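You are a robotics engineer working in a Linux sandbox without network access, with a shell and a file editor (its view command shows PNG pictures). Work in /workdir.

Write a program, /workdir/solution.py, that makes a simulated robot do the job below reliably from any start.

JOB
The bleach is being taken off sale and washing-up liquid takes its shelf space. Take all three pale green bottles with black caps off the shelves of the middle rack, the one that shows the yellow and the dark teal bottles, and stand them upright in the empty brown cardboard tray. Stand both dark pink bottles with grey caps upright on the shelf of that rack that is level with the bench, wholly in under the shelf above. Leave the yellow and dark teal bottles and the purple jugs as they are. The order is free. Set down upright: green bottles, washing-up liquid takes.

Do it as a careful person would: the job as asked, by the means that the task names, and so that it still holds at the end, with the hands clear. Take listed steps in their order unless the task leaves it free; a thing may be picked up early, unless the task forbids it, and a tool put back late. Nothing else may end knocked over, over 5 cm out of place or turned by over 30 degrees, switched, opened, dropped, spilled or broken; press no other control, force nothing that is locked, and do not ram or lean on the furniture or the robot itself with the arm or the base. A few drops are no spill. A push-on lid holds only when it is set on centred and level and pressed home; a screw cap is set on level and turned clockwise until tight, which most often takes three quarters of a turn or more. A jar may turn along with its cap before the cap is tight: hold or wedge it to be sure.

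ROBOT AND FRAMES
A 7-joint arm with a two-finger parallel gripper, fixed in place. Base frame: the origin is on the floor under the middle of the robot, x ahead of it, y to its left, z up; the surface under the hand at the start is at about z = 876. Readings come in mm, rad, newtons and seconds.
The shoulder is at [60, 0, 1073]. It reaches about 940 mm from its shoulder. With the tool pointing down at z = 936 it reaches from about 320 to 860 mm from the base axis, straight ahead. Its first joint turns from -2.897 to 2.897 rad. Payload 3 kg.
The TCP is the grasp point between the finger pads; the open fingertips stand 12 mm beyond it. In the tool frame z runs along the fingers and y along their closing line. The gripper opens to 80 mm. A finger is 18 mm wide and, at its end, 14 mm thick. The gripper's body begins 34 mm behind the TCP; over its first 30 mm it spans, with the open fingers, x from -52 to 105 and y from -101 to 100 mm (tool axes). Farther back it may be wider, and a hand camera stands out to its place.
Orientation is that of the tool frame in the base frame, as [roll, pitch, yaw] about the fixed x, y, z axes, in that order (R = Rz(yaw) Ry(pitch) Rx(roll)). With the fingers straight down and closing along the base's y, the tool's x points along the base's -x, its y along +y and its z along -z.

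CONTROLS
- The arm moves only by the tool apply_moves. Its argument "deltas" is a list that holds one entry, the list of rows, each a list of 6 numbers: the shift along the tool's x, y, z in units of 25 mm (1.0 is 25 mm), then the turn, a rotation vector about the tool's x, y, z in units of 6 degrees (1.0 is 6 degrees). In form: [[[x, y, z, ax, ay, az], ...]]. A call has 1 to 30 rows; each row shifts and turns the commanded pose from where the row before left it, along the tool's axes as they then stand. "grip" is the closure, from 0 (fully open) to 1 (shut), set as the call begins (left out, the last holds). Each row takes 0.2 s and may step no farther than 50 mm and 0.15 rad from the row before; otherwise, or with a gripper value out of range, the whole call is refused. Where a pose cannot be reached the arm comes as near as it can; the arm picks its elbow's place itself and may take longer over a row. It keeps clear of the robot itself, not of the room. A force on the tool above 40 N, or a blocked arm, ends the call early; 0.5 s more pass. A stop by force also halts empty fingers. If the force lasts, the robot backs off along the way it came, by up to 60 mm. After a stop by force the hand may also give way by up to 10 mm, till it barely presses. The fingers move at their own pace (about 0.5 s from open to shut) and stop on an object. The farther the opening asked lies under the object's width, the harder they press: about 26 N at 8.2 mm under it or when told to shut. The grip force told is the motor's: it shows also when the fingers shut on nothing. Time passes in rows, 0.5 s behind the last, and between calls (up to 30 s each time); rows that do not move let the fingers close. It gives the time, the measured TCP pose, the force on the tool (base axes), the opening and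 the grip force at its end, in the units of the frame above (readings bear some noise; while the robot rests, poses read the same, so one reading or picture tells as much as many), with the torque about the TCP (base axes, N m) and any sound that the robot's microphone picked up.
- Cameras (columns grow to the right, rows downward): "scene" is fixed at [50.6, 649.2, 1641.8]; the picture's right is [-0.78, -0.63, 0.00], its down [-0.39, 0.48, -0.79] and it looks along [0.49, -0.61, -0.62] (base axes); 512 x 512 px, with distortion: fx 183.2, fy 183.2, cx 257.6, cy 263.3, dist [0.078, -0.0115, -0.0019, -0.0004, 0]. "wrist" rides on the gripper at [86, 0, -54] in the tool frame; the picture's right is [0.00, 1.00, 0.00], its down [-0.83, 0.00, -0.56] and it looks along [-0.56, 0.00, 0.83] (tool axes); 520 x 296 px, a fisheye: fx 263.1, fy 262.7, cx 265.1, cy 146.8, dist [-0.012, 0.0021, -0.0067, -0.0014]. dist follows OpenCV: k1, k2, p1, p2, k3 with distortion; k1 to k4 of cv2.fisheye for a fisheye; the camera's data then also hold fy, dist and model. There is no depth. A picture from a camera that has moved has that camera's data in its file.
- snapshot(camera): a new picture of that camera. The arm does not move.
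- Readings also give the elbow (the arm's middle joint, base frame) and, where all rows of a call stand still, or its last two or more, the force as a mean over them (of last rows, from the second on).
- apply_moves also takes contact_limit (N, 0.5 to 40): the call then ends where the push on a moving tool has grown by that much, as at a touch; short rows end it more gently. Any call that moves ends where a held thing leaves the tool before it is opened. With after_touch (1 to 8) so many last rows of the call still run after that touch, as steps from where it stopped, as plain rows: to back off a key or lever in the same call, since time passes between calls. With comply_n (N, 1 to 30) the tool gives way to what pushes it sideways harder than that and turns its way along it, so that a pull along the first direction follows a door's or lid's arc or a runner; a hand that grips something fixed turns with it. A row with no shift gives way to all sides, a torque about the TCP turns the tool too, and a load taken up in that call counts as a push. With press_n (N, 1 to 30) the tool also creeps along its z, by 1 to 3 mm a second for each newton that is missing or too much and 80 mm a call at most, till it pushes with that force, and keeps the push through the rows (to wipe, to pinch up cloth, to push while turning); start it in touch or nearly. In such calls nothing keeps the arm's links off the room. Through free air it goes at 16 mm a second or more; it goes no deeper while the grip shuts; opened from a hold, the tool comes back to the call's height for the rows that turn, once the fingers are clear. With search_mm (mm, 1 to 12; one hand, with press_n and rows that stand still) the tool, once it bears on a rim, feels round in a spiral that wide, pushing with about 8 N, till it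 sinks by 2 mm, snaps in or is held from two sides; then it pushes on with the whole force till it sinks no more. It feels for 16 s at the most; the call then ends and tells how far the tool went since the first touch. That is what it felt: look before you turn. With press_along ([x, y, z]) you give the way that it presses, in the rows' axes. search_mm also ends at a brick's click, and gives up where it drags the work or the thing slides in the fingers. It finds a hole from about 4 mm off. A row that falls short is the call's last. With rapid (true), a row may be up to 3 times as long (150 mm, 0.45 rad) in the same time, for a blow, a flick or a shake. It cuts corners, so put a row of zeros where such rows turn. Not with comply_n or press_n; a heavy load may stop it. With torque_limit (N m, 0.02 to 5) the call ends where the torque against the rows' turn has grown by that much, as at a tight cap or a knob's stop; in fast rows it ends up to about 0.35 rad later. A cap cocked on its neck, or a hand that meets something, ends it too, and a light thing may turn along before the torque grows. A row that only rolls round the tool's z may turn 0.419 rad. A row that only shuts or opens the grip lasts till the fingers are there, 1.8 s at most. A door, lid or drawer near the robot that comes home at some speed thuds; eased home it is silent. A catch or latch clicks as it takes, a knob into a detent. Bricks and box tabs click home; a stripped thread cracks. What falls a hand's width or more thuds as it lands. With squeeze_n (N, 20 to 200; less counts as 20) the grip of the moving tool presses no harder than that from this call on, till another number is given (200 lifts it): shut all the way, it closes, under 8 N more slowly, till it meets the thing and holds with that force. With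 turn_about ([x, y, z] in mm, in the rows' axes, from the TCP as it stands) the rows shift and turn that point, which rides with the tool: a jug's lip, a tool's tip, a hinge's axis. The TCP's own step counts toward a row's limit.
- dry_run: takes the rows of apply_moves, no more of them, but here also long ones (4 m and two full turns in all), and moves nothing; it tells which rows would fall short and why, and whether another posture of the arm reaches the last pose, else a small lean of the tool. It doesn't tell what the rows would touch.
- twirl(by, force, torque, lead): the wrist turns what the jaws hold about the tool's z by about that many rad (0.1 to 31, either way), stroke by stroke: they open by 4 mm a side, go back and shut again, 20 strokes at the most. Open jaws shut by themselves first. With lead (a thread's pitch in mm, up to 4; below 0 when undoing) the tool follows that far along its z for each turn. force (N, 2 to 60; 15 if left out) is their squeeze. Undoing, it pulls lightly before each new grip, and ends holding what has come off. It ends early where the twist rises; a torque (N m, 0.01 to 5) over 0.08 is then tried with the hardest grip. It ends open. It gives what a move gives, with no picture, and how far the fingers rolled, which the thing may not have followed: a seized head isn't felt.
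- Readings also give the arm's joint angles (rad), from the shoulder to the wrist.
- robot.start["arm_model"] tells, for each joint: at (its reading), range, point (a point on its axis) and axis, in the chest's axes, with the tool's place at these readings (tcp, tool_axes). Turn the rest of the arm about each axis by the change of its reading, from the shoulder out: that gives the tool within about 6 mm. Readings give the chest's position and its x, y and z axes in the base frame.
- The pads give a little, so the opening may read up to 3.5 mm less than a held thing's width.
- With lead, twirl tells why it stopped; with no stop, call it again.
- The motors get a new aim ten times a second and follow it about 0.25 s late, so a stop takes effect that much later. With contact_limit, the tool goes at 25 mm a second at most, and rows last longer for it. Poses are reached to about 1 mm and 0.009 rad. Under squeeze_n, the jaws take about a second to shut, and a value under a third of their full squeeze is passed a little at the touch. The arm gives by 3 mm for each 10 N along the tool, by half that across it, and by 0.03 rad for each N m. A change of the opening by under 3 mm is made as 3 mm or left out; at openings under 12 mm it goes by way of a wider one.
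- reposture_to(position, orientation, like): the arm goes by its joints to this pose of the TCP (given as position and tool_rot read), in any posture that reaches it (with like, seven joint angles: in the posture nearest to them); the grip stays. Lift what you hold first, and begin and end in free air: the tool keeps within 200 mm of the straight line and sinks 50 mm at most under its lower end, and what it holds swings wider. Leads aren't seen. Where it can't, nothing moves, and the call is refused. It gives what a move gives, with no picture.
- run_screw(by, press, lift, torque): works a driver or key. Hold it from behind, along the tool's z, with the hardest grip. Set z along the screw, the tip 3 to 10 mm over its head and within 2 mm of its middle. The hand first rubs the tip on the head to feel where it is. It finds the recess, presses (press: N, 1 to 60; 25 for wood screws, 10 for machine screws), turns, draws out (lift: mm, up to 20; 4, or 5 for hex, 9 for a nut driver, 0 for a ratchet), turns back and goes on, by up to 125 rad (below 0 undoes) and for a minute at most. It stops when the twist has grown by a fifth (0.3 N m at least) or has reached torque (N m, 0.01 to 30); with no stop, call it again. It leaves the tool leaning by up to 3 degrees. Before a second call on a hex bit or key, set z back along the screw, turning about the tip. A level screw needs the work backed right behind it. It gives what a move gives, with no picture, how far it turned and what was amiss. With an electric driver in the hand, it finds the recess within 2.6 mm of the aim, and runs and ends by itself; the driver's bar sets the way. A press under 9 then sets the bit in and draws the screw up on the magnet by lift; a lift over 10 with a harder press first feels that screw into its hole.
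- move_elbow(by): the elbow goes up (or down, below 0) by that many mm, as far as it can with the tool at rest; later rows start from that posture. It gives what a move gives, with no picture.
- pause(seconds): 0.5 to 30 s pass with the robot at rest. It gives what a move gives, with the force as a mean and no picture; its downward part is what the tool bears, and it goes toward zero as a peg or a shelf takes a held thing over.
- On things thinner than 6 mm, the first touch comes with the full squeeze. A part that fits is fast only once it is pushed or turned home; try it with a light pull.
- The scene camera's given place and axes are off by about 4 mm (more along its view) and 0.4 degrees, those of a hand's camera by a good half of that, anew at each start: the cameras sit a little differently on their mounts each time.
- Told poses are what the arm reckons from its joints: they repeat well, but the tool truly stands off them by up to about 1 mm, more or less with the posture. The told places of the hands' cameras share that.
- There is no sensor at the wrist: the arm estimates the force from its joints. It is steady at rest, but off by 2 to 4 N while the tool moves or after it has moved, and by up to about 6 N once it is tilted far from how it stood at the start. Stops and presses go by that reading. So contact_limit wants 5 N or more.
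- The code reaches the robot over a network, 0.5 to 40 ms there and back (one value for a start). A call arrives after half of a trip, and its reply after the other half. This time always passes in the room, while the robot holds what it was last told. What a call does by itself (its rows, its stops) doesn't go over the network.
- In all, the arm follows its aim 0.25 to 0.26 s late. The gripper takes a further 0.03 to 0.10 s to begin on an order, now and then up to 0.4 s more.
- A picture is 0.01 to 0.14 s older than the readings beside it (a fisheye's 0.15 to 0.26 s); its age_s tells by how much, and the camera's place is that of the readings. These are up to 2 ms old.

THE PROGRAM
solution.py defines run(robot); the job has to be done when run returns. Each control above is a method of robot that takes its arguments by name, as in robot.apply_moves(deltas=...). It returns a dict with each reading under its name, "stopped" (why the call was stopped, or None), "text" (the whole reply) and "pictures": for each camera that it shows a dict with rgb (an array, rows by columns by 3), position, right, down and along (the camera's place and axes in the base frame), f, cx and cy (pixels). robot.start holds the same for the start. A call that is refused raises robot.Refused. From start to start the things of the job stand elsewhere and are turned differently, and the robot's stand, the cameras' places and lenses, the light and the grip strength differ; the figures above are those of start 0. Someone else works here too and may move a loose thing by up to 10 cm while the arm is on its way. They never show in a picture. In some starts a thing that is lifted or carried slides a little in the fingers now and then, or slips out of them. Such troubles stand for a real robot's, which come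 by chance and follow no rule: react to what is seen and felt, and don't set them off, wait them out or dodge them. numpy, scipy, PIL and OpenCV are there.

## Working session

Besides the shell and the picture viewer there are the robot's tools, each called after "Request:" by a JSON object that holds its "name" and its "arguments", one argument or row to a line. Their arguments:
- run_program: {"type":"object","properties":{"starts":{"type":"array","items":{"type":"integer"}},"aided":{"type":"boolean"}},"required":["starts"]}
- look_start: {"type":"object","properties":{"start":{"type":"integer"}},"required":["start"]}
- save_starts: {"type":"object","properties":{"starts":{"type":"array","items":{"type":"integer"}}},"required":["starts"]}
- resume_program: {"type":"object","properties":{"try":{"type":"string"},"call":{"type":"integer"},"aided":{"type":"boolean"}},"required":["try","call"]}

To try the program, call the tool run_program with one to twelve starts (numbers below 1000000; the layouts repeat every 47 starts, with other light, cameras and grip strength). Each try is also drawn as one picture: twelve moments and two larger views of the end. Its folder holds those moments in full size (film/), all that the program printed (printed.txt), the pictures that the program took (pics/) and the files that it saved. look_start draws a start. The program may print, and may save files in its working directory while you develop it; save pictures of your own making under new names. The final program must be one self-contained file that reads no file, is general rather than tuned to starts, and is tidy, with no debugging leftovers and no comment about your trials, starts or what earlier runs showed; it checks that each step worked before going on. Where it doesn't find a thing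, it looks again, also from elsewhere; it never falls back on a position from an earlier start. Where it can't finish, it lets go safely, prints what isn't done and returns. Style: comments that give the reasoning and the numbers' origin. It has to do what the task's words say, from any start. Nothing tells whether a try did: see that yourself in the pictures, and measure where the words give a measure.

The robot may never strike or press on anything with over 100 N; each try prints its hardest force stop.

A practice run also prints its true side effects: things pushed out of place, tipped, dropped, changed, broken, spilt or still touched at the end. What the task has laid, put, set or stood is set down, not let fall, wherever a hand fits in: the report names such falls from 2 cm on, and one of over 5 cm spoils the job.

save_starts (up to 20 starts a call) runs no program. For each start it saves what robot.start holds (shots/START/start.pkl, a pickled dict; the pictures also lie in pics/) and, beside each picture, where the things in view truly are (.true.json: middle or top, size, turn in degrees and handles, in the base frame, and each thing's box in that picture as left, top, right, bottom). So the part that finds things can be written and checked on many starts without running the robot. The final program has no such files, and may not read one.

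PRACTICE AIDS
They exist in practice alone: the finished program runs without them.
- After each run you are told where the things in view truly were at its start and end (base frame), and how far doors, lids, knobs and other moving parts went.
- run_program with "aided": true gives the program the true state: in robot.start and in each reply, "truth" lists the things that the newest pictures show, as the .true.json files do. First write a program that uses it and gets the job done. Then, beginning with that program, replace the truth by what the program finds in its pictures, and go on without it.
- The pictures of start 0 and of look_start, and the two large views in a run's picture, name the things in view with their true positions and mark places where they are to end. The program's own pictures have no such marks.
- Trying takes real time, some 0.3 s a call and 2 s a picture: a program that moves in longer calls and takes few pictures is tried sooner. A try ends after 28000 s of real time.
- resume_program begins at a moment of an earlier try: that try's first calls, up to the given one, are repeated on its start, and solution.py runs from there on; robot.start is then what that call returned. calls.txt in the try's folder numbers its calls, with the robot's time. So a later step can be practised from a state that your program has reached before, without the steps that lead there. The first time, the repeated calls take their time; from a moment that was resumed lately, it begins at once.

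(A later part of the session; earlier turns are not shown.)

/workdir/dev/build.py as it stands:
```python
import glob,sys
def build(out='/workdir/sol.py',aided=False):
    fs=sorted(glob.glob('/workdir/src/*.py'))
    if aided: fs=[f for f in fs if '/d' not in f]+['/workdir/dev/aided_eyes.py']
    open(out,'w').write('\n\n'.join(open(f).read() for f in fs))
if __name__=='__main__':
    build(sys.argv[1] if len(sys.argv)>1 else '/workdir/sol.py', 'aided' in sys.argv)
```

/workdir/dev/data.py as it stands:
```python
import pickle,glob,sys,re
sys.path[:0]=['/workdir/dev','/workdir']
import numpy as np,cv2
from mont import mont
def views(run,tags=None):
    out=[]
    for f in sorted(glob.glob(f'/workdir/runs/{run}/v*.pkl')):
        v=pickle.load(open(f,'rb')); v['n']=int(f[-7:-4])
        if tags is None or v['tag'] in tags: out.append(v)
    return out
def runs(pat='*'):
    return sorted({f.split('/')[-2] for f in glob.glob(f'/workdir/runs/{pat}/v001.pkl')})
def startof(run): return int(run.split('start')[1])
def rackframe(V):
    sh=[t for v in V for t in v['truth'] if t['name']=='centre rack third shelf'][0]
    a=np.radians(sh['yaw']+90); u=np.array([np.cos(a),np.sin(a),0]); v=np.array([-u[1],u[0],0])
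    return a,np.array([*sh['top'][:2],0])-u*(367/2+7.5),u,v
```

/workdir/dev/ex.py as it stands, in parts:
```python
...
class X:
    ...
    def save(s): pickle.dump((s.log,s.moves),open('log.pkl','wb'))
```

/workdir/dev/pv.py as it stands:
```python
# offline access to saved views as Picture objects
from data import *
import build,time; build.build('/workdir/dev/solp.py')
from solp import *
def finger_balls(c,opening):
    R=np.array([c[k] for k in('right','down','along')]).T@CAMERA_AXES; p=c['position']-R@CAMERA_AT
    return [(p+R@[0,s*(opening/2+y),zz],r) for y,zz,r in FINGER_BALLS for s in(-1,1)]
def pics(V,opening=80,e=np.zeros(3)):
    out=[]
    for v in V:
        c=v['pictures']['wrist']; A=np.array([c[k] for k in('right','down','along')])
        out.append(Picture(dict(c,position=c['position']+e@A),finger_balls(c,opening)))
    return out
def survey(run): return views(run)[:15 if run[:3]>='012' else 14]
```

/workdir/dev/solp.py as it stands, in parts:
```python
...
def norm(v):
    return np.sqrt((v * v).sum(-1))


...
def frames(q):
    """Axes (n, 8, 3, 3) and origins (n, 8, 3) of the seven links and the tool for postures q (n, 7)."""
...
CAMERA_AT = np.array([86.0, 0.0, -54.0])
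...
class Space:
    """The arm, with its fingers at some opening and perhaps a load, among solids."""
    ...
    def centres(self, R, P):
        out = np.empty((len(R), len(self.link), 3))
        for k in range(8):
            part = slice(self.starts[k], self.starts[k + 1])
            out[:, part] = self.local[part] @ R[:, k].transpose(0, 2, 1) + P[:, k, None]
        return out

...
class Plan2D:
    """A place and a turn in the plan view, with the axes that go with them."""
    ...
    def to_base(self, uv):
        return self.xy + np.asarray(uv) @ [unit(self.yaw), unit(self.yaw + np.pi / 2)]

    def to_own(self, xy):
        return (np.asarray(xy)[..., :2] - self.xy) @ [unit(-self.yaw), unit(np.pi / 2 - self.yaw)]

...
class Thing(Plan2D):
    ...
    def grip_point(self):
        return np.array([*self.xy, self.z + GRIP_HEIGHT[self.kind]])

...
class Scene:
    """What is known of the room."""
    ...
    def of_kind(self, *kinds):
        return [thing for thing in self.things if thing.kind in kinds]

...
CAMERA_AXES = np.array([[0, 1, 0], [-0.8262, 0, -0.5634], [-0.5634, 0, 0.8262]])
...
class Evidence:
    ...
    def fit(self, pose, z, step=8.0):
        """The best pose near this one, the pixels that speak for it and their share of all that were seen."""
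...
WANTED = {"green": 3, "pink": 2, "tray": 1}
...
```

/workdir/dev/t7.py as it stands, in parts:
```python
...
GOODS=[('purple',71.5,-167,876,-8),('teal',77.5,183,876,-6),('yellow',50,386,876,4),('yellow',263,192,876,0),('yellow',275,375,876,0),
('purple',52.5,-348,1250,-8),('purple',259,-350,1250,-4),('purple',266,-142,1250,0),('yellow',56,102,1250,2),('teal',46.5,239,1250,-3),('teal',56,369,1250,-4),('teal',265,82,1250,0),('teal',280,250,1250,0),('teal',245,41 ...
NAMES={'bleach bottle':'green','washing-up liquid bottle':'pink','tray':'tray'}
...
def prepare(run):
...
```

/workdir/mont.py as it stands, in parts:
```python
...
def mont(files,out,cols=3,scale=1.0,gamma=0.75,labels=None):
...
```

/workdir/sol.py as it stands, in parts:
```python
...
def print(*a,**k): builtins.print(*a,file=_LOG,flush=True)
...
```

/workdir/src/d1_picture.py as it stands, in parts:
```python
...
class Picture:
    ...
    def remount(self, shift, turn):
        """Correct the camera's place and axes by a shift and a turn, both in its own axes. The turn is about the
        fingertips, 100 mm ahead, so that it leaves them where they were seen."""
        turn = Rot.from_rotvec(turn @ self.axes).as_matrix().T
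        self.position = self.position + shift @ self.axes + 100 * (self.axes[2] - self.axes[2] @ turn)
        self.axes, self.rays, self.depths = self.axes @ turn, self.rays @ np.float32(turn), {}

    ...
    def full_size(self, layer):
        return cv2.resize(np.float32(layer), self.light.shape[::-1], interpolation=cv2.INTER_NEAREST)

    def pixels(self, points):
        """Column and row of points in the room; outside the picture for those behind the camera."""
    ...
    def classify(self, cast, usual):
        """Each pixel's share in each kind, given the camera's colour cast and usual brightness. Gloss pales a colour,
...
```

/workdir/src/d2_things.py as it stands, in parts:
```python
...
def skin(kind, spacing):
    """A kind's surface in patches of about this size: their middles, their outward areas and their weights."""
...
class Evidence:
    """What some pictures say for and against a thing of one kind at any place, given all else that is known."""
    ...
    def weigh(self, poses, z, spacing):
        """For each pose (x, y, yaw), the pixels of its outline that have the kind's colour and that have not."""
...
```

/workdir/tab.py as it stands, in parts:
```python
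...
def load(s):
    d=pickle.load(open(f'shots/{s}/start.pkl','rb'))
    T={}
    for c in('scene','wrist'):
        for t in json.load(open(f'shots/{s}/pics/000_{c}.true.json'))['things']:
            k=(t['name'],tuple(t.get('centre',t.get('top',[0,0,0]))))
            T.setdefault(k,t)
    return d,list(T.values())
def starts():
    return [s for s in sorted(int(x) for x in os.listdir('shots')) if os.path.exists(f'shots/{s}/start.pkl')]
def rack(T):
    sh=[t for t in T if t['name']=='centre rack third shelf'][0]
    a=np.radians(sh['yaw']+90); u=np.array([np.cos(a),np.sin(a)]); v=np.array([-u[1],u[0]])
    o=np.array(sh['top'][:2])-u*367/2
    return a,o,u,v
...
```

View /workdir/start0/pics/000_scene.png

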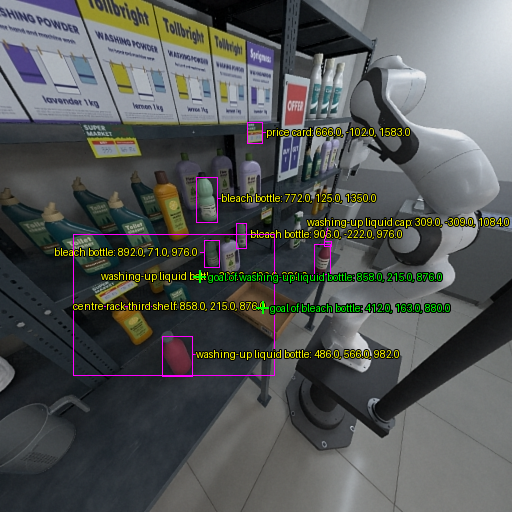

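```bash
cd /workdir && export OMP_NUM_THREADS=1 && cat tab.py | head -30; cat > dev/t14.py <<'E'
from t7 import *
import tab
def arm_balls(q,w):
    sp=Space([],w); return list(zip(sp.centres(*frames(q))[0],sp.ball[:,0]))
ims=[]
for s in sorted(int(x.split('/')[-1]) for x in glob.glob('/workdir/shots/*')):
    d,T=tab.load(s)
    if s==25: continue
    a,o,u,v=tab.rack(T); R=Plan2D(o-7.5*u,a)
    sc=Scene(np.zeros(3)); sc.rack=R
    sc.things=[Thing(k,R.to_base([x+7.5,y]),z,a+np.radians(w)) for k,x,y,z,w in GOODS]
    for t in T:
        if t['name'] in NAMES:
            c=t.get('centre') or t['top']; sc.things.append(Thing(NAMES[t['name']],c[:2],1250. if c[2]>1250 else 876.,np.radians(t['yaw'])))
    p=Picture(d['pictures']['scene'],arm_balls(np.array(d['joint angles']),80))
    p.classify(np.median(p.tint[::4,::4],(0,1)),np.median(p.light))
    msg=''
    for th in sc.of_kind('tray','pink','green'):
        ev=Evidence(sc,[p],th.kind,th); here=np.r_[th.xy,th.yaw]; (pro,),(con,)=ev.weigh(here[None],th.z,5.)
        pose,px,sh=ev.fit(here,th.z)
        msg+=f' | {th.kind[0]} {pro+con:.0f} {pro/(pro+con+1):.2f} {sh:.2f} {norm(pose[:2]-th.xy):.0f}'+(f' {np.degrees(pose[2]-th.yaw):.1f}' if th.kind=='tray' else '')
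    print(s,R.to_own(p.position).round(),p.position[2].round(),round(p.lens['f']),msg)
E
cd dev && python3 t14.py
```

```text
import json,pickle,os,glob
import numpy as np
def load(s):
    d=pickle.load(open(f'shots/{s}/start.pkl','rb'))
    T={}
    for c in('scene','wrist'):
        for t in json.load(open(f'shots/{s}/pics/000_{c}.true.json'))['things']:
            k=(t['name'],tuple(t.get('centre',t.get('top',[0,0,0]))))
            T.setdefault(k,t)
    return d,list(T.values())
def starts():
    return [s for s in sorted(int(x) for x in os.listdir('shots')) if os.path.exists(f'shots/{s}/start.pkl')]
def rack(T):
    sh=[t for t in T if t['name']=='centre rack third shelf'][0]
    a=np.radians(sh['yaw']+90); u=np.array([np.cos(a),np.sin(a)]); v=np.array([-u[1],u[0]])
    o=np.array(sh['top'][:2])-u*367/2
    return a,o,u,v
if __name__=='__main__':
  for s in starts():
    d,T=load(s)
    a,o,u,v=rack(T)
    f=lambda p:'(%4d,%4d)'%((np.array(p[:2])-o)@u,(np.array(p[:2])-o)@v)
    g=sorted([t for t in T if t['name']=='bleach bottle'],key=lambda t:(t['centre'][2],(np.array(t['centre'][:2])-o)@v))
    p=[t for t in T if t['name']=='washing-up liquid bottle']
    tr=[t for t in T if t['name']=='tray'][0]
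    print('%2d a%3d rob'%(s,np.degrees(a)),f([0,0]),'cam',f(d['pictures']['scene']['position']),'G',' '.join(f(t['centre']) for t in g),'P',' '.join(f(t['centre']) for t in p),'T',f(tr['top']),'%4d'%((tr['yaw']-np.degrees(a))%180),[t['centre'][2] for t in g]==[976,976,1350],tr['size']==[292,192])
    for t in T:
        if 'size' not in t: print(t)Traceback (most recent call last):
  File "/workdir/dev/t14.py", line 7, in <module>
    d,T=tab.load(s)
        ~~~~~~~~^^^
  File "/workdir/tab.py", line 4, in load
    d=pickle.load(open(f'shots/{s}/start.pkl','rb'))
                  ~~~~^^^^^^^^^^^^^^^^^^^^^^^^^^^^^
FileNotFoundError: [Errno 2] No such file or directory: 'shots/0/start.pkl'
```

```bash
cd /workdir && export OMP_NUM_THREADS=1 && python3 dev/t14.py
```

```text
0 [-616.  434.] 1642.0 183  | g 130 0.80 0.82 6 | t 2178 0.95 0.97 9 0.0 | g 173 0.78 0.82 8 | g 310 0.85 0.87 5 | p 149 0.87 0.87 8 | p 360 0.93 0.99 10
1 [-687. -501.] 1642.0 182  | g 164 0.66 0.80 23 | t 1801 0.93 0.98 15 1.7 | g 150 0.65 0.84 23 | g 309 0.72 0.89 21 | p 252 0.77 0.93 15 | p 245 0.89 0.98 15
2 [-737. -950.] 1482.0 210  | g 0 0.00 0.00 0 | t 1339 0.98 0.99 6 0.0 | g 73 0.54 0.65 20 | g 265 0.87 0.89 9 | p 388 0.94 0.94 2 | p 216 0.93 0.96 7
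3 [-738. -651.] 1642.0 202  | g 253 0.79 0.89 13 | t 1598 0.97 0.99 8 0.0 | g 149 0.65 0.78 23 | g 302 0.75 0.90 36 | p 407 0.96 0.97 4 | p 264 0.97 0.98 8
4 [-744.  528.] 1482.0 227  | g 164 0.71 0.73 4 | t 2810 0.97 0.99 10 0.6 | g 245 0.83 0.85 7 | g 21 0.25 0.00 8 | p 249 0.90 0.91 12 | p 781 0.97 0.97 7
5 [-864. -623.] 1641.0 183  | g 159 0.81 0.83 9 | t 1306 0.98 0.99 5 1.1 | g 125 0.81 0.83 6 | g 201 0.87 0.87 1 | p 231 0.87 0.90 8 | p 118 0.84 0.85 4
6 [-446.  634.] 1482.0 157  | g 119 0.41 0.55 43 | t 1668 0.94 0.99 14 0.0 | g 174 0.63 0.77 28 | g 190 0.70 0.81 58 | p 119 0.76 0.86 14 | p 460 0.95 0.99 10
7 [-668.  585.] 1642.0 245  | g 146 0.73 0.77 10 | t 2459 0.97 0.98 5 -0.6 | g 320 0.83 0.86 5 | g 426 0.84 0.86 5 | p 327 0.91 0.93 4 | p 562 0.95 0.97 6
8 [-566.  484.] 1642.0 157  | g 98 0.71 0.79 16 | t 1660 0.98 0.99 5 0.0 | g 113 0.73 0.82 13 | g 267 0.76 0.88 22 | p 102 0.77 0.85 17 | p 238 0.96 0.97 4
9 [-616. -664.] 1642.0 168  | g 186 0.79 0.84 8 | t 1343 0.96 0.99 10 1.1 | g 137 0.78 0.80 6 | g 203 0.85 0.87 9 | p 295 0.91 0.98 9 | p 151 0.96 0.97 19
10 [-566.  384.] 1482.0 158  | g 123 0.69 0.74 28 | t 2583 0.98 0.99 6 1.1 | g 223 0.80 0.86 13 | g 224 0.75 0.86 51 | p 160 0.78 0.87 18 | p 439 0.97 0.99 6
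11 [-567.  385.] 1642.0 161  | g 84 0.78 0.88 13 | t 1873 0.97 0.99 11 0.0 | g 160 0.74 0.85 15 | g 315 0.79 0.88 15 | p 179 0.88 0.91 6 | p 206 0.82 0.92 9
12 [-517.  434.] 1482.0 157  | g 52 0.49 0.58 11 | t 2237 0.95 0.99 16 0.6 | g 173 0.77 0.87 15 | g 16 0.02 0.00 11 | p 170 0.89 0.91 18 | p 382 0.81 0.96 14
13 [-688. -500.] 1642.0 185  | g 221 0.79 0.87 9 | t 1945 0.96 0.99 10 0.6 | g 131 0.70 0.77 13 | g 323 0.78 0.88 12 | p 325 0.91 0.95 6 | p 283 0.94 0.98 10
14 [-737. -650.] 1482.0 197  | g 294 0.80 0.88 15 | t 1491 0.97 0.99 8 1.1 | g 187 0.66 0.78 26 | g 305 0.80 0.88 37 | p 365 0.85 0.91 11 | p 180 0.79 0.88 21
15 [-865. -523.] 1482.0 250  | g 105 0.45 0.56 27 | t 4401 0.94 0.99 11 -0.6 | g 316 0.65 0.85 35 | g 537 0.71 0.87 66 | p 523 0.76 0.90 25 | p 487 0.95 0.98 15
16 [-885.   74.] 1482.0 194  | g 158 0.64 0.85 31 | t 2411 0.96 0.99 12 -0.6 | g 213 0.68 0.87 24 | g 241 0.62 0.88 48 | p 248 0.75 0.90 23 | p 307 0.76 0.92 14
17 [-498.  634.] 1642.0 196  | g 161 0.26 0.40 48 | t 2295 0.97 0.99 6 0.6 | g 196 0.49 0.65 19 | g 273 0.69 0.84 38 | p 163 0.82 0.89 16 | p 366 0.90 0.96 10
18 [-843. -756.] 1642.0 242  | g 183 0.73 0.78 7 | t 1954 0.97 0.99 11 0.6 | g 203 0.70 0.81 15 | g 314 0.78 0.86 12 | p 487 0.95 0.99 15 | p 202 0.71 0.88 20
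19 [-843. -807.] 1642.0 198  | g 123 0.50 0.61 29 | t 1119 0.92 0.97 16 1.1 | g 108 0.58 0.72 33 | g 213 0.67 0.86 45 | p 324 0.94 0.97 12 | p 184 0.93 0.96 39
20 [-687. -800.] 1482.0 208  | g 172 0.84 0.83 8 | t 1737 0.95 0.96 5 1.1 | g 213 0.75 0.77 4 | g 303 0.84 0.84 28 | p 605 0.92 0.94 5 | p 242 0.96 0.96 7
21 [-517.  235.] 1482.0 157  | g 137 0.74 0.80 13 | t 3327 0.99 0.99 4 0.0 | g 227 0.86 0.88 6 | g 276 0.72 0.83 34 | p 262 0.92 0.95 6 | p 433 0.97 0.98 3
23 [-517.  435.] 1642.0 168  | g 38 0.45 0.66 18 | t 1957 0.96 0.99 11 0.6 | g 117 0.83 0.88 16 | g 318 0.74 0.87 18 | p 173 0.88 0.93 12 | p 288 0.95 0.98 5
24 [-871.  300.] 1641.0 202  | g 163 0.85 0.87 8 | t 2112 0.99 0.99 7 1.7 | g 160 0.86 0.87 3 | g 273 0.86 0.86 5 | p 263 0.98 0.98 5 | p 407 0.98 0.98 6
26 [-970. -680.] 1642.0 200  | g 167 0.85 0.87 11 | t 1557 0.96 0.97 4 0.0 | g 163 0.83 0.87 10 | g 200 0.76 0.88 26 | p 338 0.99 0.99 2 | p 131 0.87 0.89 8
27 [-328.  303.] 1481.0 157  | g 37 0.67 0.72 9 | t 3451 0.96 0.99 8 0.6 | g 313 0.79 0.87 10 | g 382 0.75 0.76 8 | p 0 0.05 0.24 9 | p 444 0.93 0.98 7
28 [-864. -523.] 1481.0 217  | g 222 0.76 0.84 9 | t 2088 0.98 0.99 4 0.6 | g 206 0.79 0.85 11 | g 350 0.77 0.85 18 | p 683 0.96 0.99 6 | p 188 0.75 0.86 13
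29 [-666.  535.] 1482.0 157  | g 115 0.80 0.83 13 | t 2060 0.95 0.97 6 -1.1 | g 174 0.85 0.85 4 | g 201 0.83 0.83 12 | p 108 0.82 0.88 20 | p 433 0.99 0.99 6
30 [-871.  401.] 1642.0 244  | g 196 0.71 0.84 14 | t 3400 0.96 0.99 9 0.0 | g 3 0.07 0.00 23 | g 331 0.77 0.87 15 | p 207 0.76 0.89 13 | p 528 0.93 0.99 11
31 [-637.  422.] 1642.0 219  | g 207 0.81 0.87 10 | t 3634 0.99 0.99 7 -0.6 | g 260 0.84 0.86 6 | g 484 0.81 0.88 11 | p 347 0.89 0.95 8 | p 404 0.93 0.94 3
32 [-517.  284.] 1482.0 157  | g 166 0.77 0.83 14 | t 3112 0.99 0.99 0 1.7 | g 251 0.79 0.83 10 | g 322 0.72 0.81 38 | p 240 0.92 0.93 5 | p 304 0.90 0.91 4
33 [-738. -651.] 1641.0 249  | g 302 0.74 0.75 3 | t 3026 0.96 0.99 10 0.6 | g 218 0.79 0.81 6 | g 447 0.89 0.89 4 | p 639 0.96 0.99 9 | p 264 0.95 0.97 30
34 [-765.  294.] 1482.0 188  | g 160 0.80 0.84 12 | t 2870 0.99 0.99 1 -0.6 | g 222 0.86 0.89 9 | g 282 0.85 0.89 25 | p 289 0.97 0.97 9 | p 475 0.97 0.98 3
35 [-517.  436.] 1482.0 157  | g 42 0.82 0.83 11 | t 2663 0.97 0.99 5 0.0 | g 176 0.82 0.87 10 | g 259 0.80 0.84 10 | p 172 0.94 0.98 8 | p 404 0.94 0.96 5
36 [-688.  371.] 1642.0 199  | g 78 0.67 0.70 12 | t 2810 0.96 0.99 10 0.0 | g 148 0.61 0.67 17 | g 259 0.77 0.85 10 | p 224 0.88 0.94 15 | p 360 0.87 0.95 11
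```

```bash
cd /workdir && export OMP_NUM_THREADS=1 && cat > dev/t15.py <<'E'
from t7 import *
np.set_printoptions(suppress=True,linewidth=200)
rows=[]
for run in runs('01[01]*'):
    V,P,R,T,sc,(e,turn),(cast,mid)=prepare(run)
    goods=[t for t in T if t.kind not in WANTED]; tray=[t for t in T if t.kind=='tray']
    for v in views(run,['check']):
        p=pics([v],62)[0]; p.remount(e,turn); p.classify(cast,mid)
        c=v['pictures']['wrist']; A=np.array([c[k] for k in('right','down','along')]).T@CAMERA_AXES; tcp=c['position']-A@CAMERA_AT
        B=[Thing(NAMES[t['name']],t['centre'][:2],1250. if t['centre'][2]>1250 else 876.) for t in v['truth'] if t['name'] in NAMES and t['name']!='tray']
        sc.things=goods+tray+B
        for th in B+tray:
            ev=Evidence(sc,[p],th.kind,th); here=np.r_[th.xy,th.yaw]; (pro,),(con,)=ev.weigh(here[None],th.z,5.)
            if pro+con<400: continue
            pose,px,sh=ev.fit(here,th.z); gain=(px*(2-1/max(sh,.01))-(pro-con))/(pro+con)
            d=norm(th.grip_point()-tcp) if th.kind!='tray' else 999
            w=th.xy-p.position[:2]; w/=norm(w); err=pose[:2]-th.xy
            rows.append([['green','pink','tray'].index(th.kind),d,pro+con,pro/(pro+con),gain,err@w,np.cross(w,err)])
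            if pro/(pro+con)<.6 or gain>.2: print(run,v['n'],th.kind,R.to_own(th.xy).round(),np.round(rows[-1][1:],2))
rows=np.array(rows); np.save('/tmp/rows.npy',rows)
for k in range(3):
  for lo,hi in((0,20),(20,90),(90,180),(180,300),(300,2000)):
    r=rows[(rows[:,0]==k)&(rows[:,1]>=lo)&(rows[:,1]<hi)]
    if len(r): print(k,lo,len(r),'px',np.percentile(r[:,2],[0,50]).round(),'share',np.percentile(r[:,3],[0,10,50]).round(2),'gain',np.percentile(r[:,4],[50,90,100]).round(2),'along',np.percentile(r[:,5],[0,10,50,90,100]).round(1),'side',np.percentile(r[:,6],[0,10,50,90,100]).round(1))
E
python3 dev/t15.py 2>&1 | grep -v Deprec | grep -v "rows.append"
```

```text
010_start3 23 tray [-156.   42.] [999.   521.06   0.87   0.37  21.33 -13.39]
010_start3 39 green [-195.   10.] [420.49 797.08   0.11   0.78  -8.52  68.29]
010_start3 40 green [-195.   10.] [513.62 582.68   0.34   0.32  10.85  65.07]
010_start3 41 green [-195.   10.] [568.85 507.23   0.47   0.07  21.2    1.42]
010_start3 42 green [-195.   10.] [584.01 565.     0.48   0.12  28.6    9.55]
010_start7 40 pink [-211.  128.] [ 113.5  2159.78    0.89    0.23    7.31    1.77]
010_start7 41 green [-166.    0.] [ 134.94 1012.89    0.89    0.25   -6.8     0.03]
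010_start7 47 green [-164.  -95.] [ 320.32 1252.95    0.56    0.2    42.65   -1.77]
010_start9 32 green [158.  11.] [ 104.89 1568.49    0.58    0.39    6.32    0.16]
011_start0 57 pink [-358. -524.] [  87.38 3003.45    0.91    0.42   18.06   -0.03]
011_start1 39 tray [-194.   16.] [ 999.   1325.42    0.42    0.08  -19.12  -12.94]
011_start10 15 green [ 255. -210.] [ 410.35 1085.43    0.54    0.11   18.59   -0.58]
011_start10 15 tray [-187.  111.] [ 999.   5606.04    0.99    0.26  -14.85    3.55]
011_start10 26 green [ 255. -210.] [    0.6  56294.86     0.48     0.04     3.88    -0.98]
011_start13 47 green [-192.  103.] [109.51 520.87   0.91   0.58   7.9   -0.16]
011_start14 23 green [-155.  162.] [ 170.3  3343.29    0.65    0.26   11.46    3.69]
011_start14 40 pink [-112. -465.] [  83.57 3735.52    0.81    0.37   16.47   -3.87]
011_start14 41 pink [-112. -465.] [  55.02 5212.03    0.9     0.26   10.03   -1.41]
011_start14 48 tray [-182.  124.] [ 999.   3123.36    0.82    0.47   -7.79   -2.09]
011_start5 15 green [ 145. -443.] [416.15 536.34   0.4    0.35  -4.54  -9.98]
011_start5 39 green [-269.  130.] [252.06 926.6    0.     0.99  21.65  69.13]
011_start5 47 green [-269.  130.] [ 365.75 2553.18    0.47    0.18   29.97   28.84]
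011_start5 48 pink [-327. -265.] [  96.85 5482.18    0.82    0.22  -12.9     4.71]
011_start6 15 green [ 201. -220.] [245.9  573.31   0.31   0.52  14.06  -2.63]
011_start6 16 green [ 201. -220.] [ 242.81 4971.04    0.59    0.04    2.16   -2.56]
0 0 35 px [34222. 53495.] share [0.48 0.72 0.84] gain [0.02 0.06 0.1 ] along [-5.4 -3.3 -1.3  1.4  7.8] side [-2.9 -1.6 -0.1  0.5  2.4]
0 20 49 px [12822. 18470.] share [0.71 0.76 0.85] gain [0.02 0.05 0.07] along [-6.7 -4.3 -0.7  3.1  8.3] side [-4.4 -1.9 -0.5  0.6  2.3]
0 90 35 px [  412. 11147.] share [0.58 0.76 0.84] gain [0.03 0.18 0.58] along [-8.  -4.4 -0.1  7.3 11.5] side [-2.2 -1.8 -0.5  1.6  3.7]
0 180 38 px [ 504. 4804.] share [0.   0.62 0.82] gain [0.04 0.12 0.99] along [-13.2  -2.    5.3  15.   29. ] side [-3.1 -2.6 -0.7  2.  69.1]
0 300 51 px [ 410. 1329.] share [0.11 0.48 0.78] gain [0.05 0.19 0.78] along [-26.4 -10.8  11.7  29.3  42.7] side [-10.   -1.9   0.3   5.9  68.3]
1 0 21 px [30206. 48228.] share [0.88 0.9  0.95] gain [0.03 0.06 0.09] along [-6.6 -5.7 -1.9  0.5  3.6] side [-1.7 -0.7  0.1  1.7  2.1]
1 20 29 px [3003. 9539.] share [0.81 0.86 0.92] gain [0.04 0.21 0.42] along [-7.4 -6.   0.3 10.8 18.1] side [-3.9 -1.8  0.2  1.8  3.5]
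1 90 12 px [2160. 6786.] share [0.73 0.82 0.9 ] gain [0.03 0.22 0.23] along [-12.9  -8.2  -2.2  10.4  12.4] side [-2.  -0.6  1.2  2.6  4.7]
1 180 8 px [1877. 3695.] share [0.87 0.87 0.91] gain [0.03 0.05 0.06] along [-17.6  -7.7   0.2  19.3  40.9] side [-1.3 -0.3  0.8  3.2  5.2]
1 300 17 px [ 428. 1096.] share [0.79 0.8  0.91] gain [0.01 0.07 0.12] along [-15.  -14.5  -8.5   3.1   5.1] side [-2.  -1.1  0.5  4.3  5.9]
2 300 23 px [ 521. 3423.] share [0.42 0.76 0.89] gain [0.05 0.24 0.47] along [-19.1 -14.7  -5.7   2.7  21.3] side [-13.4 -10.4  -2.1   4.1   8.2]
```

```bash
cd /workdir && python3 - <<'E'
import tab,numpy as np
for s in tab.starts():
    if s==25: continue
    d,T=tab.load(s); a,o,u,v=tab.rack(T)
    f=lambda p:'(%4d,%4d)'%((np.array(p[:2])-o)@u+7.5,(np.array(p[:2])-o)@v)
    g=sorted([t for t in T if t['name']=='bleach bottle'],key=lambda t:(t['centre'][2],(np.array(t['centre'][:2])-o)@v))
    print(s,'rob',f([0,0]),' '.join(f(t['centre'])+('U' if t['centre'][2]>1250 else '') for t in g))
E
head -12 runs/011_start0/calls.txt; grep -n snapshot runs/011_start0/calls.txt | sed -n 15,20p; sed -n 40,50p runs/011_start0/calls.txt | cut -c1-150
```

```text
0 rob (-667,-215) ( 239,-437) ( 225,-144) ( 105, -90)U
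1 rob (-617, 135) ( 171,-470) ( 265,  13) (  65, -23)U
2 rob (-667,-313) ( 240,-472) ( 242, -71) (  85,-136)U
3 rob (-668, -14) (  77,-335) ( 157, -36) ( 113, -69)U
4 rob (-567,-214) ( 267,-227) ( 319, -14) ( 165,  33)U
5 rob (-667,-114) ( 145,-443) ( 220,  70) ( 123, -61)U
6 rob (-667, -15) ( 201,-220) ( 222, -12) ( 168,-203)U
7 rob (-718, -64) ( 179,-350) (  82, -40) (  42,-162)U
8 rob (-617,-165) ( 209,-487) ( 253,-106) (  61, -43)U
9 rob (-667, -15) ( 130,-320) (  85,  76) ( 158,  11)U
10 rob (-617,-265) ( 255,-210) ( 111,  10) ( 178,-220)U
11 rob (-618,-264) ( 217,-350) ( 205, -43) (  38, -89)U
12 rob (-568,-215) ( 225,-254) ( 278, -60) ( 152,  70)U
13 rob (-617, 135) ( 133,-442) ( 304,  67) ( 130,-190)U
14 rob (-667, -14) (  79,-333) ( 126, -44) (  59,  -4)U
15 rob (-668, -14) ( 232,-164) ( 203,   7) (  55,-169)U
16 rob (-567,-314) ( 317,-456) ( 199,  26) ( 127,-106)U
17 rob (-718, -15) ( 180,-179) ( 182, 183) ( 111,-221)U
18 rob (-667, -14) (  58,-427) ( 194,  14) ( 129, -82)U
19 rob (-667, -65) ( 188,-180) ( 177, -20) ( 116,-224)U
20 rob (-617,-164) ( 128,-430) ( 277,-132) (  70, -30)U
21 rob (-568,-415) ( 198,-341) ( 213,  66) ( 252, -22)U
23 rob (-568,-215) ( 319,-310) ( 190, 138) ( 112, -56)U
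24 rob (-567,-314) ( 145,-384) ( 306, -50) ( 130, -20)U
26 rob (-667, -65) (  95,-320) (  53, -24) ( 164,-162)U
27 rob (-717, -14) ( 302,-411) ( 147,  23) ( 169, -26)U
28 rob (-667, -14) ( 328,-427) ( 234,  87) ( 116,-185)U
29 rob (-717,  36) (  57,-456) ( 126,  81) ( 113, -85)U
30 rob (-567,-214) ( 238,-468) ( 189,-213) ( 173,-136)U
31 rob (-567,-214) ( 142,-434) ( 239,  48) (  41, -64)U
32 rob (-568,-215) ( 134,-432) ( 123,  46) ( 195, -28)U
33 rob (-668, -14) ( 213,-417) ( 279,  30) ( 125,-108)U
34 rob (-567,-214) ( 232,-364) ( 171, -42) ( 133,-132)U
35 rob (-568,-214) ( 250,-365) ( 230, -77) ( 180, -90)U
36 rob (-617,-264) ( 298,-278) ( 202,-161) ( 182,  -8)U
1 0.9 s apply_moves
2 4.4 s apply_moves
3 5.5 s reposture_to
4 6.7 s reposture_to
5 8.3 s apply_moves
6 8.3 s snapshot
7 13.2 s apply_moves
8 14.4 s reposture_to
9 15.7 s reposture_to
10 18.0 s apply_moves
11 19.0 s reposture_to
12 21.8 s apply_moves
40:40 69.5 s snapshot
42:42 71.3 s snapshot
44:44 73.5 s snapshot
47:47 76.0 s snapshot
72:72 133.5 s snapshot
74:74 135.5 s snapshot
40 69.5 s snapshot
41 71.3 s apply_moves
42 71.3 s snapshot
43 73.5 s apply_moves
44 73.5 s snapshot
45 74.8 s apply_moves
46 75.9 s apply_moves
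47 76.0 s snapshot
48 77.0 s pause
49 82.3 s apply_moves
50 83.4 s reposture_to
```

Request:
{"name": "run_program", "arguments": {
  "starts": [0,3]
}}

```text
start 0: the program ran to its end; ended at 535 s after 316 calls; force stops 0; side effects: none; picture: runs/013_start0/film.png
truly, at the start (base frame, mm): bleach bottle middle [906.0, -222.0, 976.0], turned 15.0 degrees; tray top [412.0, 163.0, 880.0], turned -178.0 degrees; bleach bottle middle [892.0, 71.0, 976.0], turned -87.0 degrees; bleach bottle middle [772.0, 125.0, 1350.0], turned -55.0 degrees; washing-up liquid bottle middle [309.0, -309.0, 982.0], turned -170.0 degrees; centre rack third shelf top [858.0, 215.0, 876.0], turned -90.0 degrees; washing-up liquid bottle middle [486.0, 566.0, 982.0], turned 71.0 degrees; washing-up liquid cap middle [309.0, -309.0, 1084.0], turned -170.0 degrees; price card middle [666.0, -102.0, 1583.0], turned -90.0 degrees
truly, at the end (base frame, mm): bleach bottle middle [511.0, 126.0, 980.0], turned -55.0 degrees; tray top [412.0, 163.0, 880.0], turned -178.0 degrees; bleach bottle middle [317.0, 210.0, 980.0], turned -150.0 degrees; bleach bottle middle [509.0, 214.0, 980.0], turned -123.0 degrees; washing-up liquid bottle middle [750.0, 264.0, 982.0], turned -7.0 degrees; centre rack third shelf top [858.0, 215.0, 876.0], turned -90.0 degrees; washing-up liquid bottle middle [752.0, -84.0, 982.0], turned -27.0 degrees; price card middle [666.0, -102.0, 1583.0], turned -90.0 degrees; floor cleaner cap middle [728.0, -128.0, 1489.0], turned -98.0 degrees; floor cleaner jug middle [727.0, -133.0, 1371.0], turned -98.0 degrees; lavender washing powder box middle [703.0, -150.0, 1713.0], turned -90.0 degrees; lemon washing powder box middle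 [701.0, 10.0, 1713.0], turned -89.0 degrees; price card middle [666.0, -205.0, 1215.0], turned -90.0 degrees; lemon washing powder box middle [703.0, 164.0, 1713.0], turned -90.0 degrees; floor cleaner cap middle [935.0, -130.0, 1489.0], turned -94.0 degrees; floor cleaner jug middle [935.0, -135.0, 1371.0], turned -94.0 degrees
truly, parts that move: spray bottle trigger turns from 0 (shut) to 20 (open) degrees: -0 at the start, -0 to -0 on the way, -0 at the end
Done: all five bottles are seen in their places.

start 3: the program ran to its end; ended at 461 s after 305 calls; force stops 0; side effects: none; picture: runs/013_start3/film.png
truly, at the start (base frame, mm): bleach bottle middle [754.0, 301.0, 976.0], turned 97.0 degrees; tray top [322.0, 402.0, 880.0], turned 169.0 degrees; bleach bottle middle [599.0, 568.0, 976.0], turned -103.0 degrees; bleach bottle middle [591.0, 514.0, 1350.0], turned -26.0 degrees; washing-up liquid bottle middle [601.0, -157.0, 982.0], turned 71.0 degrees; centre rack third shelf top [597.0, 618.0, 876.0], turned -45.0 degrees; washing-up liquid bottle middle [54.0, 484.0, 982.0], turned -122.0 degrees; price card middle [308.0, 635.0, 1583.0], turned -45.0 degrees; bathroom cleaner cap middle [434.0, 599.0, 1475.0], turned -43.0 degrees; washing-up liquid cap middle [54.0, 484.0, 1084.0], turned -122.0 degrees; toilet cleaner cap middle [316.0, 705.0, 1444.0], turned -48.0 degrees; bathroom cleaner bottle middle [434.0, 599.0, 1363.0], turned -43.0 degrees
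truly, at the end (base frame, mm): bleach bottle middle [408.0, 336.0, 980.0], turned 161.0 degrees; tray top [322.0, 402.0, 880.0], turned 169.0 degrees; bleach bottle middle [331.0, 448.0, 980.0], turned 0.0 degrees; bleach bottle middle [219.0, 373.0, 980.0], turned 43.0 degrees; washing-up liquid bottle middle [519.0, 541.0, 982.0], turned 82.0 degrees; centre rack third shelf top [597.0, 618.0, 876.0], turned -45.0 degrees; washing-up liquid bottle middle [733.0, 327.0, 982.0], turned 86.0 degrees; price card middle [685.0, 258.0, 1583.0], turned -45.0 degrees; floor cleaner cap middle [747.0, 283.0, 1489.0], turned -53.0 degrees; floor cleaner jug middle [750.0, 279.0, 1371.0], turned -53.0 degrees; lavender washing powder box middle [744.0, 250.0, 1713.0], turned -45.0 degrees; lemon washing powder box middle [630.0, 362.0, 1713.0], turned -44.0 degrees; price card middle [757.0, 185.0, 1215.0], turned -45.0 degrees; lemon washing powder box middle [522.0, 472.0, 1713.0], turned -45.0 degrees; floor cleaner cap middle [894.0, 428.0, 1489.0], turned -49.0 degrees; floor cleaner jug middle [898.0, 424.0, 1371.0], turned -49.0 degrees
truly, parts that move: spray bottle trigger turns from 0 (shut) to 20 (open) degrees: -0 at the start, -0 to -0 on the way, -0 at the end
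Done: all five bottles are seen in their places.
```

```bash
cd /workdir; cat runs/013_start0/log.txt runs/013_start3/log.txt | cut -c1-330
```

```text
  56.1 stock 8 pics up to 8 cpu 2.4 robot [-666. -219.] yaw -0.3 goods 0 cards [(-477, -367, 1250), (323, 381, 1250), (159, 281, 1613)] clutter [(-82.0, -225.0, 50)] MISSING ['green']
 106.6 stock 15 pics up to 15 cpu 11.7 robot [-667. -216.] yaw -0.1 goods 14 cards [(-477, -367, 1250), (323, 433, 1250), (-369, -263, 1613), (163, 273, 1613)] clutter [(-82.0, -225.0, 50)]  
 106.6      tray [-255.  -52.] ; pink [-358. -526.] ; pink [-183.  349.] ; green [ 244. -440.] ; green [ 225. -147.] ; green [105. -91.]U ;
 121.7 MOVE green [ 244. -440.] 876.0 -> [-157.  -96.] up [-0.98, -0.0, -0.17] len 114 107 cpu 6.0
 167.4 stopped stopped in row 8: the force on the tool changed by as much as was asked; the commanded pose now lies on the row's line, as far along as the tool got F [ 2.2  1.  -1.4] z 1078.4
 168.5    put green [-157.  -95.] tcp above nominal 0.4
 169.6 MOVE green [105. -91.] 1250.0 -> [-160.   -2.] up [-0.93, 0.0, -0.37] len 174 83 cpu 2.4
 221.7 stopped stopped in row 7: the force on the tool changed by as much as was asked; the commanded pose now lies on the row's line, as far along as the tool got F [ 3.3  1.8 -2.8] z 1078.9
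 222.9    put green [-160.   -2.] tcp above nominal 0.9
 224.0 MOVE pink [-183.  349.] 876.0 -> [  85. -300.] up [-1.0, -0.0, -0.07] len 128 83 cpu 6.3
 278.5 stopped stopped in row 8: the force on the tool changed by as much as was asked; the commanded pose now lies on the row's line, as far along as the tool got F [ 3.7  4.4 -1.9] z 1082.2
 279.6    put pink [  85. -300.] tcp above nominal -0.8
 280.7 MOVE green [ 225. -147.] 876.0 -> [-353.   -8.] up [-0.98, -0.0, -0.17] len 196 174 cpu 11.2
 369.3 stopped stopped in row 7: the force on the tool changed by as much as was asked; the commanded pose now lies on the row's line, as far along as the tool got F [ 1.5  0.1 -0.8] z 1078.5
 370.4    put green [-354.   -8.] tcp above nominal 0.6
 371.6 MOVE pink [-358. -526.] 876.0 -> [85. 50.] up [-0.93, 0.0, -0.37] len 264 77 cpu 3.5
 418.2 RAISED follow Strayed the arm cannot keep to its path at [-113. -190.] 1296.3 F [1.7 1.4 0.2]
 418.2 way_to 12 [85. 50.] cpu 1.1
 442.6 stopped stopped in row 7: the force on the tool changed by as much as was asked; the commanded pose now lies on the row's line, as far along as the tool got F [ 0.6  2.6 -2. ] z 1083.6
 443.7    put pink [84. 50.] tcp above nominal 0.7
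 444.8 no move; pending [] cpu 0.0
 482.9 stock 4 pics up to 55 cpu 1.0 robot [-668. -218.] yaw -0.2 goods 0 cards [(-477, -367, 1250), (-33, 21, 1250), (219, 273, 1250)] clutter [(-82.0, -225.0, 50)]  
 522.7 stock 11 pics up to 62 cpu 9.1 robot [-667. -214.] yaw -0.1 goods 14 cards [(-477, -367, 1250), (319, 433, 1250), (-349, -263, 1613), (171, 269, 1613)] clutter [(-82.0, -225.0, 50)]  
 522.7      tray [-255.  -53.] ; pink [81. 49.] ; pink [  82. -298.] ; green [-156.    1.] ; green [-154.  -89.] ; green [-349.   -4.] ;
 535.0 no move; pending [] cpu 0.0
 535.0 PRINT Done: all five bottles are seen in their places.
  67.3 stock 8 pics up to 8 cpu 2.0 robot [-667.  -11.] yaw 45.2 goods 0 cards [(-477, -363, 1250), (319, 425, 1250), (-377, -259, 1613)] clutter [(-82.0, -220.0, 50)]  
 109.6 stock 15 pics up to 15 cpu 12.1 robot [-667.  -15.] yaw 45.0 goods 12 cards [(-477, -363, 1250), (319, 425, 1250), (-373, -259, 1613), (159, 269, 1613)] clutter [(-82.0, -225.0, 40)]  
 109.6      tray [-153.   40.] ; pink [-356. -549.] ; pink [-288.  286.] ; green [  79. -338.] ; green [158. -38.] ; green [113. -70.]U ;
 125.2 MOVE green [158. -38.] 876.0 -> [-114.   67.] up [-0.98, -0.0, -0.17] len 146 100 cpu 6.5
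 183.8 stopped stopped in row 8: the force on the tool changed by as much as was asked; the commanded pose now lies on the row's line, as far along as the tool got F [-1.7 -0.3 -4.8] z 1077.9
 184.9    put green [-115.   67.] tcp above nominal -0.1
 186.1 MOVE green [  79. -338.] 876.0 -> [-137.  -66.] up [-0.96, 0.0, -0.28] len 159 52 cpu 2.2
 230.8 stopped stopped in row 7: the force on the tool changed by as much as was asked; the commanded pose now lies on the row's line, as far along as the tool got F [-0.6 -1.1 -4. ] z 1078.3
 231.9    put green [-137.  -66.] tcp above nominal 0.4
 233.1 MOVE green [113. -70.] 1250.0 -> [-247.   93.] up [-0.93, -0.0, -0.37] len 69 84 cpu 1.5
 267.4 stopped stopped in row 8: the force on the tool changed by as much as was asked; the commanded pose now lies on the row's line, as far along as the tool got F [-0.8 -0.7 -3.8] z 1078.7
 268.5    put green [-247.   93.] tcp above nominal 0.7
 269.6 MOVE pink [-356. -549.] 876.0 -> [85. -0.] up [-0.87, 0.0, -0.48] len 103 72 cpu 3.1
 288.1    check 40 dist 70.8 corrected [14.4  1.1] 
 293.2    check 41 dist 37.4 corrected [-4.4  5.1] 
 296.1    check 42 dist 4.1 corrected [-2.7 -3.4] 
 298.8    check 43 dist 3.1 corrected [-2.2 -1.5] 
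 319.4 stopped stopped in row 8: the force on the tool changed by as much as was asked; the commanded pose now lies on the row's line, as far along as the tool got F [ 1.4  0.2 -1.4] z 1083.1
 320.5    put pink [86.  0.] tcp above nominal 0.1
 321.7 MOVE pink [-288.  286.] 876.0 -> [  85. -300.] up [-1.0, -0.0, -0.07] len 147 121 cpu 3.7
 345.3    check 50 dist 34.5 corrected [-2.2  2.3] 
 371.6 stopped stopped in row 8: the force on the tool changed by as much as was asked; the commanded pose now lies on the row's line, as far along as the tool got F [-0.4 -0.7 -1.4] z 1082.9
 372.7    put pink [  84. -300.] tcp above nominal -0.1
 373.9 no move; pending [] cpu 0.0
 407.1 stock 4 pics up to 57 cpu 1.2 robot [-669.  -13.] yaw 45.1 goods 0 cards [(-473, -367, 1250), (147, 201, 1250)] clutter [(-82.0, -220.0, 50)]  
 450.1 stock 11 pics up to 64 cpu 7.7 robot [-667.  -14.] yaw 45.0 goods 13 cards [(-473, -367, 1250), (319, 425, 1250), (-365, -263, 1613), (159, 269, 1613)] clutter [(-82.0, -230.0, 50)]  
 450.1      pink [  76. -302.] ; pink [80.  1.] ; green [-116.   68.] ; green [-139.  -67.] ; green [-250.   94.] ; tray [-156.   39.] ;
 461.0 no move; pending [] cpu 0.0
 461.0 PRINT Done: all five bottles are seen in their places.
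```

View /workdir/runs/013_start0/film.png

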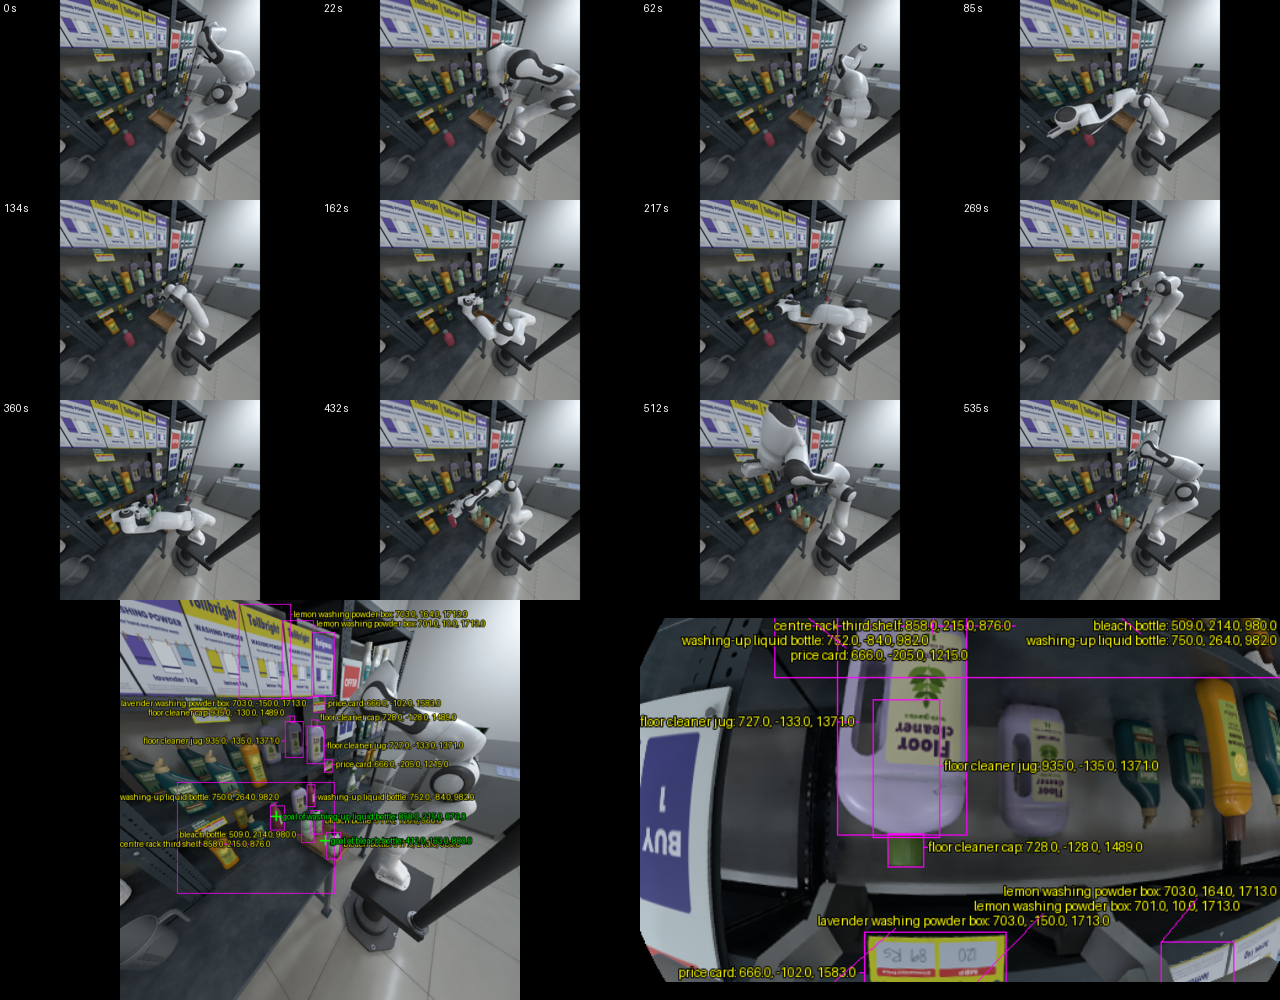

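```bash
cd /workdir && export OMP_NUM_THREADS=1 && cat > dev/show.py <<'E'
# python3 dev/show.py run:n,n,...  -> pictures with the believed outlines and the class map
from pv import *
def load(run,n):
    v=pickle.load(open(f'/workdir/runs/{run}/v{n:03d}.pkl','rb')); cam=list(v['pictures'])[0]
    sp=Space([],v['w'],v['load']); C=sp.centres(*frames(v['q']))[0]; r=sp.ball[:,0]+norm(sp.ball[:,1:])
    m=(cam=='scene')|(sp.link<4)|(sp.link==7)&(sp.local[:,2]>-30)
    p=Picture(v['pictures'][cam],zip(C[m],r[m])); p.remount(*v['mount'])
    p.classify(*(v['colours'] or (np.median(p.tint[::4,::4],(0,1)),np.median(p.light))))
    sc=Scene(np.zeros(3)); sc.rack=v['rack'] and Plan2D(*v['rack']); sc.cards=v['cards']; sc.things=[Thing(*t) for t in v['things']]
    return v,p,sc
def draw(v,p,sc,kinds=('green','pink','tray')):
    im=(255*(p.lens['rgb']/255)**.6).astype(np.uint8); H,W=im.shape[:2]
    sh=np.uint8(np.dstack([p.shares['pink']+.6*p.shares['tray'],p.shares['green']+.4*p.shares['tray'],.3*(1-p.full_size(p.open))]).clip(0,1)*200)
    for th in sc.of_kind(*kinds):
        m,a_,w=skin(th.kind,1.0); x,y=p.pixels(np.c_[th.to_base(m[:,:2]),m[:,2]+th.z][None]); M=np.zeros((H,W),np.uint8); x=(x[0]+.5).astype(int); y=(y[0]+.5).astype(int); ok=(x>=0)&(x<W)&(y>=0)&(y<H); M[y[ok],x[ok]]=1
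        M=cv2.morphologyEx(M,cv2.MORPH_CLOSE,np.ones((7,7))); b=M>cv2.erode(M,np.ones((3,3))); im[b]=sh[b]=[255,255,0]
    if H<300: return [im[::-1,::-1,::-1].copy(),sh[::-1,::-1,::-1].copy()]
    return [np.pad(x[130:426,:,::-1],((0,0),(4,4),(0,0))) for x in(im,sh)]
if __name__=='__main__':
    ims=[]
    for a in sys.argv[1:]:
        run,idx=a.split(':')
        for n in map(int,idx.split(',')): ims+=draw(*load(run,n))
    mont(ims,'/workdir/pics/t.png',4,.78,1)
E
python3 dev/show.py 013_start3:39,40,41,42,49,50
```

```text
(no output)
```

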